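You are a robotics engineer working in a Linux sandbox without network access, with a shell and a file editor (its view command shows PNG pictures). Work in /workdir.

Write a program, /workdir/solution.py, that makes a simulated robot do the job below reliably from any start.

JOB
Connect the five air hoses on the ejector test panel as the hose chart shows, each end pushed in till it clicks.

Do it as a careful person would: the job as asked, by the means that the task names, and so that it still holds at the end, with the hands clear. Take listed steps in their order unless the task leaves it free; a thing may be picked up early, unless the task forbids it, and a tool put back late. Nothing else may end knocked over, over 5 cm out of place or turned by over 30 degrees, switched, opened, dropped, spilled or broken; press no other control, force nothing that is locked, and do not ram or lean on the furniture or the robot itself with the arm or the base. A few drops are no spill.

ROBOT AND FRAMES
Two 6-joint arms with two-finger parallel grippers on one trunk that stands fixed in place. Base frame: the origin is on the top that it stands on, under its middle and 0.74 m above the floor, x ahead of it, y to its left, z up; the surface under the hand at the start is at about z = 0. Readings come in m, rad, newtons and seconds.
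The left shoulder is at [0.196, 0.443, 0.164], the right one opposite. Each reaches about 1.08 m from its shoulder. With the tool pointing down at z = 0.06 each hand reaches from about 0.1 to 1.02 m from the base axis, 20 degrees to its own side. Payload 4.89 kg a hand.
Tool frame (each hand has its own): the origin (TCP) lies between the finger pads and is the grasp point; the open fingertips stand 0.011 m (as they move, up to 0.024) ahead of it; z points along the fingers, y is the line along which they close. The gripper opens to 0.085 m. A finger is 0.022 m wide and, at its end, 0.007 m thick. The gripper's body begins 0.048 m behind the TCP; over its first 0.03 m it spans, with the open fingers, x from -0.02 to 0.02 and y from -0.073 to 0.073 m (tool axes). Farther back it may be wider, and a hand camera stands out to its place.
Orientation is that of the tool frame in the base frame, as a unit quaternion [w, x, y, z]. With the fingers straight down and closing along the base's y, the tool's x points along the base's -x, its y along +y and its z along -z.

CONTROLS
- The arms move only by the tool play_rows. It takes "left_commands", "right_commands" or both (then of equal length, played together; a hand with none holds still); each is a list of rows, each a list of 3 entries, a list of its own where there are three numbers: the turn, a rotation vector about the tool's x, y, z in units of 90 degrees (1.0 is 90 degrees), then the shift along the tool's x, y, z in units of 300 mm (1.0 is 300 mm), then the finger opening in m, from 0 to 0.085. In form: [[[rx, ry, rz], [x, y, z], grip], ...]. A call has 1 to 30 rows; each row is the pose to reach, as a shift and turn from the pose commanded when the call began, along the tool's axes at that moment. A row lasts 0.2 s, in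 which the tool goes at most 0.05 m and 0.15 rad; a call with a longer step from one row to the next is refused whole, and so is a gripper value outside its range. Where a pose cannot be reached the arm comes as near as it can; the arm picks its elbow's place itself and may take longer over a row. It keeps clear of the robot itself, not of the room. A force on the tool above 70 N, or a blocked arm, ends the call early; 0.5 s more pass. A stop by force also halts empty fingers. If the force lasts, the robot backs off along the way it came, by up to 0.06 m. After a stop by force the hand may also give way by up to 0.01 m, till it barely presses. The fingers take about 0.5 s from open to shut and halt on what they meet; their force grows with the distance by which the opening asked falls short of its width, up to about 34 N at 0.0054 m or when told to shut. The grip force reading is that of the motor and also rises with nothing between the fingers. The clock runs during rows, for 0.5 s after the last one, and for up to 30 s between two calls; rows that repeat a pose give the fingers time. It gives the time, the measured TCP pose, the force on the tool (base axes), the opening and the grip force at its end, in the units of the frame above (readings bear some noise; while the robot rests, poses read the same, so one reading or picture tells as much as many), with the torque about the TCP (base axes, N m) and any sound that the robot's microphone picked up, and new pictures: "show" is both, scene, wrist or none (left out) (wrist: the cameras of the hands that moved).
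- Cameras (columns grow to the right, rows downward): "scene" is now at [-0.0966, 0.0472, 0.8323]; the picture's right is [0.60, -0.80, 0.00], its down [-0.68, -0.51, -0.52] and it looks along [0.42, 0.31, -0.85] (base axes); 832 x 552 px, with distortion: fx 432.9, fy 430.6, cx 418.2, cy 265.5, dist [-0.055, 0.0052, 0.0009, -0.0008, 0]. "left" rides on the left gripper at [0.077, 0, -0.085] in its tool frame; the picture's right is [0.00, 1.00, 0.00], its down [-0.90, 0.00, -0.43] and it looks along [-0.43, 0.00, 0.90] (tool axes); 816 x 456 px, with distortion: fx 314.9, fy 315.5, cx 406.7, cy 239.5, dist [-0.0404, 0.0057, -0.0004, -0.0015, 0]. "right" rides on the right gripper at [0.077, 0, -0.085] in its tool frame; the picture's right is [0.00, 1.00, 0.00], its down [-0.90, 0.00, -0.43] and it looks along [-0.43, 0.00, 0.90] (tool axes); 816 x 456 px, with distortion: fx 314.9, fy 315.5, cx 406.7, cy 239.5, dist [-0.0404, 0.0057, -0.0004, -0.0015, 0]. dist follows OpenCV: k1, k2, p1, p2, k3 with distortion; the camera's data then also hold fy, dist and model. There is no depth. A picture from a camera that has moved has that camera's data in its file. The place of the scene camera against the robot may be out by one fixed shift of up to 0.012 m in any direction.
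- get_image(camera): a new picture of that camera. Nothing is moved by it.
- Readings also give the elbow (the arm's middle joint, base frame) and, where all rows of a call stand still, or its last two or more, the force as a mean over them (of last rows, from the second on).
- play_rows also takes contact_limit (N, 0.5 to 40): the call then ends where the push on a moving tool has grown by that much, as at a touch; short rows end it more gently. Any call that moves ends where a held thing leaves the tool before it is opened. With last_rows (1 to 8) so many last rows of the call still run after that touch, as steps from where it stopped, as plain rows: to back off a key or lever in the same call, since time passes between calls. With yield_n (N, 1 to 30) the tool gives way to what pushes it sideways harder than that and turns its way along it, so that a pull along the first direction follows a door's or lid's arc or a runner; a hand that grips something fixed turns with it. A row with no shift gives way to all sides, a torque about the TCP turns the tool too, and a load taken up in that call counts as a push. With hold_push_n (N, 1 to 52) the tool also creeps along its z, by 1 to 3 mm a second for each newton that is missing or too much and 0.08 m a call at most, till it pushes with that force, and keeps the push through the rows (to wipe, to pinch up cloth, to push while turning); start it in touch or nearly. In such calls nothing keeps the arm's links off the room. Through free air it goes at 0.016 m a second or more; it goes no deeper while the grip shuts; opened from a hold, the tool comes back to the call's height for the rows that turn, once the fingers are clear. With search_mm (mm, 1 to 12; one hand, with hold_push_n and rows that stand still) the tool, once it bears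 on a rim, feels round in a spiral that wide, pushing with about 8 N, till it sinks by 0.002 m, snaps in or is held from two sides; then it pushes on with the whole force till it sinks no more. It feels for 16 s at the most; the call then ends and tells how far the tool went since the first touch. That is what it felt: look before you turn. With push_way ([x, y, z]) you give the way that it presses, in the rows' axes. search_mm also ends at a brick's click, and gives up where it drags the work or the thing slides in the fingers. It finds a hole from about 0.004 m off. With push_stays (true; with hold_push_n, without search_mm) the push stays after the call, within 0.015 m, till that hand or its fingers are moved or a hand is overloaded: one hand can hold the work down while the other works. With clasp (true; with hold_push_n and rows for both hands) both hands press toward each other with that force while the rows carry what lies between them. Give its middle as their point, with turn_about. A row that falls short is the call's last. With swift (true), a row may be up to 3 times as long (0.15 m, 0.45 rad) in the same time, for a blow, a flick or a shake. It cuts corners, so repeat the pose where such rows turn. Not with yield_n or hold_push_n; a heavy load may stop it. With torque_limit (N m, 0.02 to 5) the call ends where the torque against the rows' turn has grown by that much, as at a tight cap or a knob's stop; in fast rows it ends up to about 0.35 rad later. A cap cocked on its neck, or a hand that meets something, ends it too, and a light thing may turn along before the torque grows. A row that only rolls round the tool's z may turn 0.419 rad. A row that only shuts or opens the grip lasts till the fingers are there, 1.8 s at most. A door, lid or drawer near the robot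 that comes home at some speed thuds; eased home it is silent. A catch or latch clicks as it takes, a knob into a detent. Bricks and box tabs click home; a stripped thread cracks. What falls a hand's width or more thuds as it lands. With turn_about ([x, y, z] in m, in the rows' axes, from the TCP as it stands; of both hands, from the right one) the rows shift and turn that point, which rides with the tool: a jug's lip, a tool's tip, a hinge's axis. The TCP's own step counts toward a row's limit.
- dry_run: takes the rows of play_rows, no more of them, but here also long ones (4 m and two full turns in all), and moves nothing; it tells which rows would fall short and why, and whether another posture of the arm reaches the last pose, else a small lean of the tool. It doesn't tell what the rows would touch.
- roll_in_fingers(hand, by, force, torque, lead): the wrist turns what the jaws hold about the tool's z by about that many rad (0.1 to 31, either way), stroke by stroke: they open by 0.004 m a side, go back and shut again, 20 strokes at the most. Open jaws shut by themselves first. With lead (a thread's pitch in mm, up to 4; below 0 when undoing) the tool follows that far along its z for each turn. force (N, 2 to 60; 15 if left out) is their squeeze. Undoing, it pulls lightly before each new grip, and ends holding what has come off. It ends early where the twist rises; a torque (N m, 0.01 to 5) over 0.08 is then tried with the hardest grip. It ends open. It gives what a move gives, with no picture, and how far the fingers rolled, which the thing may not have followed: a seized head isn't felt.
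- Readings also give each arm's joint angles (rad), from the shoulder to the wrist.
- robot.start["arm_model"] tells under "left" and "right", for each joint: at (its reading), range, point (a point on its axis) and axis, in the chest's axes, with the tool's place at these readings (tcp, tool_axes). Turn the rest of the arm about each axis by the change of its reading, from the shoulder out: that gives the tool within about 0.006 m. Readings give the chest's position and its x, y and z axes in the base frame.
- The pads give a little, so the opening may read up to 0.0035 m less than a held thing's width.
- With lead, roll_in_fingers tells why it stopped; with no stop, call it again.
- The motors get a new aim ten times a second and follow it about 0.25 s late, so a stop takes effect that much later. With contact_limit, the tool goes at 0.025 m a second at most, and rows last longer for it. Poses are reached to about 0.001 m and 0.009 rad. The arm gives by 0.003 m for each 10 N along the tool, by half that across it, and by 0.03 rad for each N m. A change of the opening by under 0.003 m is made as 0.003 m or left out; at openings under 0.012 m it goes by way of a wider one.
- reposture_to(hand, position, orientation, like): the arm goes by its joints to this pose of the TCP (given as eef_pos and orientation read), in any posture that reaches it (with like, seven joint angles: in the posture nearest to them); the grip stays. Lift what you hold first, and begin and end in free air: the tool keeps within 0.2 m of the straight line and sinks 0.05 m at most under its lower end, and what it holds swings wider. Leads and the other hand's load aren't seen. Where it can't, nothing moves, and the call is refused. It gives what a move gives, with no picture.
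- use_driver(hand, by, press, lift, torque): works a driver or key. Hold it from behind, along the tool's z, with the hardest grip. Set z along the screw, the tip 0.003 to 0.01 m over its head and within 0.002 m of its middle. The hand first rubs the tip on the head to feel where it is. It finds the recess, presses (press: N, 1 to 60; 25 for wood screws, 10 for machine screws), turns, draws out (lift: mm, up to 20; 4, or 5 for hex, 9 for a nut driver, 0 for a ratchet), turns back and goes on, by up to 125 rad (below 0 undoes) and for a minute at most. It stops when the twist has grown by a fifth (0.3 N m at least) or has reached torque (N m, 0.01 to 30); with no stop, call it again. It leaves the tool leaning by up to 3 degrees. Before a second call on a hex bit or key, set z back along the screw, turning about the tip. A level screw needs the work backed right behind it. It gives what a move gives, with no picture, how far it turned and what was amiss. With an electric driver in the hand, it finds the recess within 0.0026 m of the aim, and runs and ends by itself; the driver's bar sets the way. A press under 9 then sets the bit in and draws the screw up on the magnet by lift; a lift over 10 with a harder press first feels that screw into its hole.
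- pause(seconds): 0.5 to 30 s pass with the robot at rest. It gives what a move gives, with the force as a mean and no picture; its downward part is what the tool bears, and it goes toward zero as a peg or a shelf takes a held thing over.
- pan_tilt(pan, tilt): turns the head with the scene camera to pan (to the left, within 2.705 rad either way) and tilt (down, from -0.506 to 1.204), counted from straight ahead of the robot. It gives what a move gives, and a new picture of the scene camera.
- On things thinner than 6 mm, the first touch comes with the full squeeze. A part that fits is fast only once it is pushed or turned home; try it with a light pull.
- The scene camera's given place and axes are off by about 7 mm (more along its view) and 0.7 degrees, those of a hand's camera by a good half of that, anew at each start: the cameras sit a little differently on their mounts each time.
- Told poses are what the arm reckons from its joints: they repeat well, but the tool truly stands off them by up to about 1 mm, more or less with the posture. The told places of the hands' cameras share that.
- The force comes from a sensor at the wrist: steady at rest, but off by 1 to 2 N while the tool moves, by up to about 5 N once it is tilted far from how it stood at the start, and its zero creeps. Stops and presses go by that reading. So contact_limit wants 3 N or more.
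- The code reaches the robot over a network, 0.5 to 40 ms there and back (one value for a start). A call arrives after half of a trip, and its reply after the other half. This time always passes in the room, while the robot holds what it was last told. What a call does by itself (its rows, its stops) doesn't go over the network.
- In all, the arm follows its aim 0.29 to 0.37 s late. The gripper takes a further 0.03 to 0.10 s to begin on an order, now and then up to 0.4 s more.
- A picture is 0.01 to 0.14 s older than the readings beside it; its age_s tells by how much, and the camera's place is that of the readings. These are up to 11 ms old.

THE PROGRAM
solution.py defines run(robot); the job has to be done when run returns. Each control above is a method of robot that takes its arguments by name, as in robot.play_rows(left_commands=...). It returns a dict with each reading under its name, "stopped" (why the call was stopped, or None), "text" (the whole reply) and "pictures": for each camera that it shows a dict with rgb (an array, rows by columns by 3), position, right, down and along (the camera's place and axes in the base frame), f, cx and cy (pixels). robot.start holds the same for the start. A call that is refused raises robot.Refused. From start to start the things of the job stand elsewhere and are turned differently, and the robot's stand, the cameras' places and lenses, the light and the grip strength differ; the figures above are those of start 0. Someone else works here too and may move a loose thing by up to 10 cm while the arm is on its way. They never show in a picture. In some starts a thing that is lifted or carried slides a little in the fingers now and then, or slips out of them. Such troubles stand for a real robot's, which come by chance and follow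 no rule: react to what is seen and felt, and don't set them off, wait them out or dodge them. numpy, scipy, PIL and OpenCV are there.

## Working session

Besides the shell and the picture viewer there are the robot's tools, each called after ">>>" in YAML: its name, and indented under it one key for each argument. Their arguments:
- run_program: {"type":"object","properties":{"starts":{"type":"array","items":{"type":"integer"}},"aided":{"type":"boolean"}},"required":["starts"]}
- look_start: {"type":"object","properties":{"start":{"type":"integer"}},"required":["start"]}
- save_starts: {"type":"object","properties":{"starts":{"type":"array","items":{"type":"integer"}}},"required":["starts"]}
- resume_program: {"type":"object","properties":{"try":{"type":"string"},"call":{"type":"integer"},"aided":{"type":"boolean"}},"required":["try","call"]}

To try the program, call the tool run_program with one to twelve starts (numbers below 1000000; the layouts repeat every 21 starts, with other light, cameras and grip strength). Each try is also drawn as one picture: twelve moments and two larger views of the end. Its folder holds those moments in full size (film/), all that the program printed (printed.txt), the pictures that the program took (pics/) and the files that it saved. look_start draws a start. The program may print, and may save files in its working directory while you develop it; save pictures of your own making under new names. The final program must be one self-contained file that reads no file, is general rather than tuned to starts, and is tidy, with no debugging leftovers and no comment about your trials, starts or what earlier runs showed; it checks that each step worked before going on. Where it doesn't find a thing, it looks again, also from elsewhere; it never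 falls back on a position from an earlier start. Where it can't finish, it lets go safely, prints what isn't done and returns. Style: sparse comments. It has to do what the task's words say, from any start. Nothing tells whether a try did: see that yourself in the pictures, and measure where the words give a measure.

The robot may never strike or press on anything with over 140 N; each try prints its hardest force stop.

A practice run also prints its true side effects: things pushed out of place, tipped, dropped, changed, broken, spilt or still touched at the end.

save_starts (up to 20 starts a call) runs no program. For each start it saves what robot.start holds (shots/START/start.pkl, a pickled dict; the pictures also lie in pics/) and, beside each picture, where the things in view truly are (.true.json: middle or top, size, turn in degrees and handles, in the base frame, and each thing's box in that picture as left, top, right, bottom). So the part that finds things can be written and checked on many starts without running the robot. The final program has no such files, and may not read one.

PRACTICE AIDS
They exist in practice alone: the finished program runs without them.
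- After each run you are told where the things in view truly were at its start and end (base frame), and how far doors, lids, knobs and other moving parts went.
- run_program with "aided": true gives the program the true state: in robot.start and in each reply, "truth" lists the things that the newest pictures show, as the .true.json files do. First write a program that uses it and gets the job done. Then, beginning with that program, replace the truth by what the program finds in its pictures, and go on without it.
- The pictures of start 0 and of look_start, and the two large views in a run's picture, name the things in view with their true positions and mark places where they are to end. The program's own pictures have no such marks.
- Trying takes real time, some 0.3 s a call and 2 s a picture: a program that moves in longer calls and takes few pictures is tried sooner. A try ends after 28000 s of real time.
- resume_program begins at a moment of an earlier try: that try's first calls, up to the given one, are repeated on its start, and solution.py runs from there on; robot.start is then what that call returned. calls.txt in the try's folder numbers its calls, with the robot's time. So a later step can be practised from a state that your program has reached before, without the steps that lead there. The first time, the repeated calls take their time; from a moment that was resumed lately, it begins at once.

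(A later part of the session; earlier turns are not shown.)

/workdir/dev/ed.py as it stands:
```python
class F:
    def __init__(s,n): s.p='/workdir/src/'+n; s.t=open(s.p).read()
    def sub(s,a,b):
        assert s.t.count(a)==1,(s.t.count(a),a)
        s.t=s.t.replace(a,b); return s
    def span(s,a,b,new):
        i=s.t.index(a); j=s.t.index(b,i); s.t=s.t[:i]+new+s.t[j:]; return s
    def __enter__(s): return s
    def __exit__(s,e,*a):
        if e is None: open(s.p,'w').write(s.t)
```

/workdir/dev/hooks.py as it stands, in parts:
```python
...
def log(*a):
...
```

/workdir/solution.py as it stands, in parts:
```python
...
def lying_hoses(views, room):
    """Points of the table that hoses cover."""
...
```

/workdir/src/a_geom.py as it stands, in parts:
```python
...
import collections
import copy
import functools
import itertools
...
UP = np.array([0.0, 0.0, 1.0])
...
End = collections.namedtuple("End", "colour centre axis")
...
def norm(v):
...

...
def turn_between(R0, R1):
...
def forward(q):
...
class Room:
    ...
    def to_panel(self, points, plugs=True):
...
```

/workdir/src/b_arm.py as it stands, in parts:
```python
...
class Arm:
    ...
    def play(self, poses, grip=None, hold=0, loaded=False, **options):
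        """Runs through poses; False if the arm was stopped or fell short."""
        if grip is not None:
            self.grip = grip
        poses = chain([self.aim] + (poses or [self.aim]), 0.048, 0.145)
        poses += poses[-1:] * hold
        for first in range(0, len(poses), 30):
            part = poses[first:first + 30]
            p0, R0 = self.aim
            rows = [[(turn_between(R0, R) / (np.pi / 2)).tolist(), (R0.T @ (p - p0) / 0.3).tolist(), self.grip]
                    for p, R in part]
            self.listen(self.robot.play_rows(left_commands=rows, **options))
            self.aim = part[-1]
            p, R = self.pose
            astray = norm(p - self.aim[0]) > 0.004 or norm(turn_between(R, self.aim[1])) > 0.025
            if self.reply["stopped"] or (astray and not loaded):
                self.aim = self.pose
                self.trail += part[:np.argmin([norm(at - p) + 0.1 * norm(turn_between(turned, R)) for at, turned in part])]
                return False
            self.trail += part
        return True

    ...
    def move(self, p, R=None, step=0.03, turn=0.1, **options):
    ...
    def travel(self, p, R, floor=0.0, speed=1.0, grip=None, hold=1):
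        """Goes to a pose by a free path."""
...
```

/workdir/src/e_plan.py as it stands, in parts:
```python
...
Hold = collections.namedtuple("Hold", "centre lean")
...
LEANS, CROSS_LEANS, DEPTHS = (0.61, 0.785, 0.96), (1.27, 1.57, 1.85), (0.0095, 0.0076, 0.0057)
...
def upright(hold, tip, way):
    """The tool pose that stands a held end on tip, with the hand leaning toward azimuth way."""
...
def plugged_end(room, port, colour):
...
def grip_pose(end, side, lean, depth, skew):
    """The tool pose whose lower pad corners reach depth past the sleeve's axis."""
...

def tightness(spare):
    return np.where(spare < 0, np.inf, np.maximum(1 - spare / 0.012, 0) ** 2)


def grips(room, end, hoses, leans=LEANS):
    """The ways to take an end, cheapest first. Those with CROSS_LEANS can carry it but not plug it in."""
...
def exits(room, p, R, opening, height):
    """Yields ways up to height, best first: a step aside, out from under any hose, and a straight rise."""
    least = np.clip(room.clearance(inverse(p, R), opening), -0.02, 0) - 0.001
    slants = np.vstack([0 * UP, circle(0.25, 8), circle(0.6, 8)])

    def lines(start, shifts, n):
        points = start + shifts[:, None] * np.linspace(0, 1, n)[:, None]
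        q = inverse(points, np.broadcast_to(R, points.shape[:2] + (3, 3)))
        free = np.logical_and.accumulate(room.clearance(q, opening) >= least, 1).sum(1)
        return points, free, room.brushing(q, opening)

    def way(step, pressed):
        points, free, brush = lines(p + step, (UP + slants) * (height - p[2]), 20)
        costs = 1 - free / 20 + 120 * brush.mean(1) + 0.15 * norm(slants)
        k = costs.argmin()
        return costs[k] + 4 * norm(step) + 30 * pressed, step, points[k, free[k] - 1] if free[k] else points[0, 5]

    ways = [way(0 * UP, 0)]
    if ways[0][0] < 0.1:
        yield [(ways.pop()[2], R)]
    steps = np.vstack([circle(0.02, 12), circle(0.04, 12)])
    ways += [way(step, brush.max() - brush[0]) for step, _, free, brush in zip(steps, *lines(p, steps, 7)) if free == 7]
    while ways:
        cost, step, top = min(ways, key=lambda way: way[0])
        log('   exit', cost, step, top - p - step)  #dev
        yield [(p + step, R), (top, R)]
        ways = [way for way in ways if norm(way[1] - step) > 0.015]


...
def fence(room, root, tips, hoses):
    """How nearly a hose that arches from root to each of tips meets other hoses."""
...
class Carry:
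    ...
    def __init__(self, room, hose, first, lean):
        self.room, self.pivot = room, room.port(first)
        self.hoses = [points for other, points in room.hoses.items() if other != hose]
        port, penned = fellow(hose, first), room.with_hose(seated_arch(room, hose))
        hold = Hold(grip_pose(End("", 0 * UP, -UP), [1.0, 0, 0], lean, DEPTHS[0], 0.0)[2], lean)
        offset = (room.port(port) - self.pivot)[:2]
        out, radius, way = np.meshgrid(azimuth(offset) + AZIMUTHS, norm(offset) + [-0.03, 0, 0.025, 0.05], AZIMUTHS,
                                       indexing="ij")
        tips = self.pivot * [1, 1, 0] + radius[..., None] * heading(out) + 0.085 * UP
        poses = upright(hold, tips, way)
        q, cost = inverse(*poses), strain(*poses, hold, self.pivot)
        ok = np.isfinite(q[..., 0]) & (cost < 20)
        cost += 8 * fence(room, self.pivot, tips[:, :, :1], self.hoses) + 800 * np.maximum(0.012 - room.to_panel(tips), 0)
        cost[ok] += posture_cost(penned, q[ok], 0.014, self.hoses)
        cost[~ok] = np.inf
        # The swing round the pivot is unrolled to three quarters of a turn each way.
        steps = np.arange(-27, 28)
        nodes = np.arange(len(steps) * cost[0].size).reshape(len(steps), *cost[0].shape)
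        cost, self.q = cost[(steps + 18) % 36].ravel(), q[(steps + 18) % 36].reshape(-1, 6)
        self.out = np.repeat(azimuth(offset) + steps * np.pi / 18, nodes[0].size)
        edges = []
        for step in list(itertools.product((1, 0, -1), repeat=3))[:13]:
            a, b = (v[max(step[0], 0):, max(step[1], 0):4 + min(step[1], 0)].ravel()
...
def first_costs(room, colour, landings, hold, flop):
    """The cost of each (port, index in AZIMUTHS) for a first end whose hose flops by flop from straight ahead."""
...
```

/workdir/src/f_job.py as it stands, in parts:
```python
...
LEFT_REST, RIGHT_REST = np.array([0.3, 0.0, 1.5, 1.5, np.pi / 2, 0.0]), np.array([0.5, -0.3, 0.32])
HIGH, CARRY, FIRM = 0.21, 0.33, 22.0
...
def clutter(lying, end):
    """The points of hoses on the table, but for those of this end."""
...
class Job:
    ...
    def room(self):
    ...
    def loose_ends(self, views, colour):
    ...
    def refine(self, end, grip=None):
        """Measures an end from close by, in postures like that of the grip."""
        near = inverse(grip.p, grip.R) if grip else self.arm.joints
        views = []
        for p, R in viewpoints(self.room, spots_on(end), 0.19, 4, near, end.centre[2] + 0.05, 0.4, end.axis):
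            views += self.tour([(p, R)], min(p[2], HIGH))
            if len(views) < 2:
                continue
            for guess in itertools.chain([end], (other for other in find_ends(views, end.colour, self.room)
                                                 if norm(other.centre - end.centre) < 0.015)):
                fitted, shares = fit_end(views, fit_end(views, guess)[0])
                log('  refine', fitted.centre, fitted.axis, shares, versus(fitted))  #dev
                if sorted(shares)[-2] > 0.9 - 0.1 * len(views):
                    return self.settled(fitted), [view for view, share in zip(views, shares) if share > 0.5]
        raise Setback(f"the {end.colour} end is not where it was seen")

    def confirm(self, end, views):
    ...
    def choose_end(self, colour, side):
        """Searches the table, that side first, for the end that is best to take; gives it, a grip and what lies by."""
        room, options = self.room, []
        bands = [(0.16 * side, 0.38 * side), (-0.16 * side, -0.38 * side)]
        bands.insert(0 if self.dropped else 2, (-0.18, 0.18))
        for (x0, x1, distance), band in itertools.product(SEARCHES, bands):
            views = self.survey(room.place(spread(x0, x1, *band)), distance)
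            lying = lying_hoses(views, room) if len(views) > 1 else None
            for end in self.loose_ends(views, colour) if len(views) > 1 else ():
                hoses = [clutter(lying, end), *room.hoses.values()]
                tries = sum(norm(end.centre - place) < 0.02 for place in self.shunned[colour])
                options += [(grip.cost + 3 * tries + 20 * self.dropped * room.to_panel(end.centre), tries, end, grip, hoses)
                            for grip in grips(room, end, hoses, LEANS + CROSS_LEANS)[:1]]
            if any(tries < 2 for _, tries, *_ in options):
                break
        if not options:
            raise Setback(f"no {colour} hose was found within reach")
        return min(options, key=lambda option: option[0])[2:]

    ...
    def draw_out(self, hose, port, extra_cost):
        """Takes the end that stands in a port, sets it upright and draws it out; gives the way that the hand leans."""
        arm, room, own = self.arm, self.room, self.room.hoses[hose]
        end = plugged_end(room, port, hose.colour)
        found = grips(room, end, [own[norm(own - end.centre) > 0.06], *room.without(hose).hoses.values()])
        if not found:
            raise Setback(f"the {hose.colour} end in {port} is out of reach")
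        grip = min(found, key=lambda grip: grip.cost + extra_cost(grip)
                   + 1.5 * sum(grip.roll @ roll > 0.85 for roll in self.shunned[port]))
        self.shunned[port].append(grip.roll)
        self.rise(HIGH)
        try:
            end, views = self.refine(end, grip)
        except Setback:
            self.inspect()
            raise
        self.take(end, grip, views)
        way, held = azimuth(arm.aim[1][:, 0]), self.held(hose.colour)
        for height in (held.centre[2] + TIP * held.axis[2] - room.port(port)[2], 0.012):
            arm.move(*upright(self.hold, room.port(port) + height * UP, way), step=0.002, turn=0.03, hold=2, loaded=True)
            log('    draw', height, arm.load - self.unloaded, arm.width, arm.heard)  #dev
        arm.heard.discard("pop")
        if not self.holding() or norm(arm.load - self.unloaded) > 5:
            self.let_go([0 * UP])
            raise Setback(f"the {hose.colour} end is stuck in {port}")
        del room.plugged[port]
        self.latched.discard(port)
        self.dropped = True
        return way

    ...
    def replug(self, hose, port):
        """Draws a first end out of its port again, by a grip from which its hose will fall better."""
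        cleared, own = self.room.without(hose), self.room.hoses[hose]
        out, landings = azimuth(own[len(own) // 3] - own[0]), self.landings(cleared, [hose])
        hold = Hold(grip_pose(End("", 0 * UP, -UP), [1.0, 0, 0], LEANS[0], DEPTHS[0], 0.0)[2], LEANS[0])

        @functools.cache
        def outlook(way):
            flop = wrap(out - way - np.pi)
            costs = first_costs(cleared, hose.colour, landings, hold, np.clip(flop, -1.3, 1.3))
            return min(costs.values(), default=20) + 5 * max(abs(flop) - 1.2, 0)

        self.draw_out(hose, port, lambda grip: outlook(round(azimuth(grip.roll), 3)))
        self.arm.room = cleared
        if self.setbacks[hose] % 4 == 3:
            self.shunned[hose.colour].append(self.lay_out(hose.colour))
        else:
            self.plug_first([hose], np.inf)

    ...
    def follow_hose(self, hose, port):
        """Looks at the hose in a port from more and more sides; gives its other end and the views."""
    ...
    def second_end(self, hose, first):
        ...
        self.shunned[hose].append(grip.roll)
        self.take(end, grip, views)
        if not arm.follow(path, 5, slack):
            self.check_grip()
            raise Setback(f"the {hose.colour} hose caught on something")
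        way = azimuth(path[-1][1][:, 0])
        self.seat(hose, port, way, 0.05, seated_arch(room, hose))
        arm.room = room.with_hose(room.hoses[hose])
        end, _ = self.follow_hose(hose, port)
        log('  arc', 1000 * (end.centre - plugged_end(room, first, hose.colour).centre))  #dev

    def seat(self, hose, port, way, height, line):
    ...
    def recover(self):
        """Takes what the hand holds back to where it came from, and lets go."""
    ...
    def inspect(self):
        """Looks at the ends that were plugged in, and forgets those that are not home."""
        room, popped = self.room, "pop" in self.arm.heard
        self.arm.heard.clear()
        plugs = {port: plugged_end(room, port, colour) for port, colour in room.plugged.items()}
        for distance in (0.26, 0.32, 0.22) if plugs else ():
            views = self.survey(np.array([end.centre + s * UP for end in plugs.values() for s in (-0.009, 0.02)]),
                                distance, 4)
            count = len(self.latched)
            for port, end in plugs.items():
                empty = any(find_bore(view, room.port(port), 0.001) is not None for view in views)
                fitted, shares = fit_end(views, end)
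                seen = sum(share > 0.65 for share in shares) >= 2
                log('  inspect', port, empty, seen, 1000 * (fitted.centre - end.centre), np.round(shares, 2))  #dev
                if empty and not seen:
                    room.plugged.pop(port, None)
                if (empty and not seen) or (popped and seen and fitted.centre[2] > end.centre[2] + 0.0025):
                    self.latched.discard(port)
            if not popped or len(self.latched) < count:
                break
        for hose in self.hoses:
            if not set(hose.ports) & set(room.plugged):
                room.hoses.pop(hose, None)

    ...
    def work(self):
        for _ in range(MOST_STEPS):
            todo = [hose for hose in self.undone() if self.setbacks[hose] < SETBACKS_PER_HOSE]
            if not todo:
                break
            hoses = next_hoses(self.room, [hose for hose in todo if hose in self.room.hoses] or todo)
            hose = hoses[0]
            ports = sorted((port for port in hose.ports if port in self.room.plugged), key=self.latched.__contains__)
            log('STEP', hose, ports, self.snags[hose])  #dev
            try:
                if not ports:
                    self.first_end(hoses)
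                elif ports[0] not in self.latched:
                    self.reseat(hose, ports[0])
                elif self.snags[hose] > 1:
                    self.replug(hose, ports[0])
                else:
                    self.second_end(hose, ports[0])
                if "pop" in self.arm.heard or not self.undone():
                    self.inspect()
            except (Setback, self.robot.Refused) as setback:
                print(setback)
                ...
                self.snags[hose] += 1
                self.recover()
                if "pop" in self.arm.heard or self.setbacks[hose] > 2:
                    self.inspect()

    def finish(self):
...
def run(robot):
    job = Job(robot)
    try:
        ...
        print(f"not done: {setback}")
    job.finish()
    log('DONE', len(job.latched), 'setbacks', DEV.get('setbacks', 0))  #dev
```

```bash
cd /workdir/dev; cat > /tmp/e.py <<'E'
from ed import F
with F('b_arm.py') as f:
    f.sub("""                self.trail += part[:np.argmin([norm(at - p) + 0.1 * norm(turn_between(turned, R)) for at, turned in part])]
""", """                gaps = [norm(at - p) + 0.1 * norm(turn_between(turned, R)) for at, turned in part]
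                self.trail += part[:np.argmin(gaps)]
""")
with F('e_plan.py') as f:
    f.sub("""        cost += 8 * fence(room, self.pivot, tips[:, :, :1], self.hoses) + 800 * np.maximum(0.012 - room.to_panel(tips), 0)
""", """        cost += 8 * fence(room, self.pivot, tips[:, :, :1], self.hoses)
        cost += 800 * np.maximum(0.012 - room.to_panel(tips), 0)
""")
    f.sub("""        hold = Hold(grip_pose(End("", 0 * UP, -UP), [1.0, 0, 0], lean, DEPTHS[0], 0.0)[2], lean)
        offset = (room.port(port) - self.pivot)[:2]
""", """        hold, offset = full_hold(lean), (room.port(port) - self.pivot)[:2]
""")
    f.sub("""def tightness(spare):
""", """def full_hold(lean):
    return Hold(grip_pose(End("", 0 * UP, -UP), [1.0, 0, 0], lean, DEPTHS[0], 0.0)[2], lean)


def tightness(spare):
""")
    f.sub("""        cost, step, top = min(ways, key=lambda way: way[0])
        log('   exit', cost, step, top - p - step)  #dev
""", """        _, step, top = min(ways, key=lambda way: way[0])
        log('   exit', _, step, top - p - step)  #dev
""")
    f.sub("""    def way(step, pressed):
""", """    def rated(step, pressed):
""")
    f.sub("ways = [way(0 * UP, 0)]", "ways = [rated(0 * UP, 0)]")
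    f.sub("""    ways += [way(step, brush.max() - brush[0]) for step, _, free, brush in zip(steps, *lines(p, steps, 7)) if free == 7]
""", """    ways += [rated(step, brush.max() - brush[0])
             for step, _, free, brush in zip(steps, *lines(p, steps, 7)) if free == 7]
""")
with F('f_job.py') as f:
    f.span("""            lying = lying_hoses(views, room) if len(views) > 1 else None
""", """            if any(tries < 2""", """            if len(views) < 2:
                continue
            lying = lying_hoses(views, room)
            for end in self.loose_ends(views, colour):
                hoses = [clutter(lying, end), *room.hoses.values()]
                tries = sum(norm(end.centre - place) < 0.02 for place in self.shunned[colour])
                extra = 3 * tries + 20 * self.dropped * room.to_panel(end.centre)
                options += [(grip.cost + extra, tries, end, grip, hoses)
                            for grip in grips(room, end, hoses, LEANS + CROSS_LEANS)[:1]]
""")
    f.sub("""            arm.move(*upright(self.hold, room.port(port) + height * UP, way), step=0.002, turn=0.03, hold=2, loaded=True)
""", """            pose = upright(self.hold, room.port(port) + height * UP, way)
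            arm.move(*pose, step=0.002, turn=0.03, hold=2, loaded=True)
""")
    f.sub("""        hold = Hold(grip_pose(End("", 0 * UP, -UP), [1.0, 0, 0], LEANS[0], DEPTHS[0], 0.0)[2], LEANS[0])
""", "")
    f.sub("first_costs(cleared, hose.colour, landings, hold, np.clip", "first_costs(cleared, hose.colour, landings, full_hold(LEANS[0]), np.clip")
    f.sub("""        end, _ = self.follow_hose(hose, port)
        log('  arc', 1000 * (end.centre - plugged_end(room, first, hose.colour).centre))  #dev
""", """        self.follow_hose(hose, port)
""")
    f.sub("""            count = len(self.latched)
            for port, end in plugs.items():
""", """            if len(views) < 2:
                continue
            count = len(self.latched)
            for port, end in plugs.items():
""")
    f.sub("""        self.recover()
        self.arm.travel(*forward(LEFT_REST), HIGH)
""", """        with contextlib.suppress(self.robot.Refused):
            self.recover()
            self.arm.travel(*forward(LEFT_REST), HIGH)
""")
    f.sub("""    job.finish()
""", """    finally:
        job.finish()
""")
with F('a_geom.py') as f:
    f.sub("import copy\n", "import contextlib\nimport copy\n")
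E
PYTHONPATH=. python /tmp/e.py; cd ..; dev/build.sh final; awk 'length>120{print FILENAME":"FNR": "length": "$0}' solution.py; grep -n "log(\|DEV\|versus\|truth" solution.py; cp solution.py dev/final_a.py
```

```text
1845 solution.py
607:    tints["black"] = -0.3 * np.log(view.gray + 20) - 0.3 * np.abs(tints["blue"])
```

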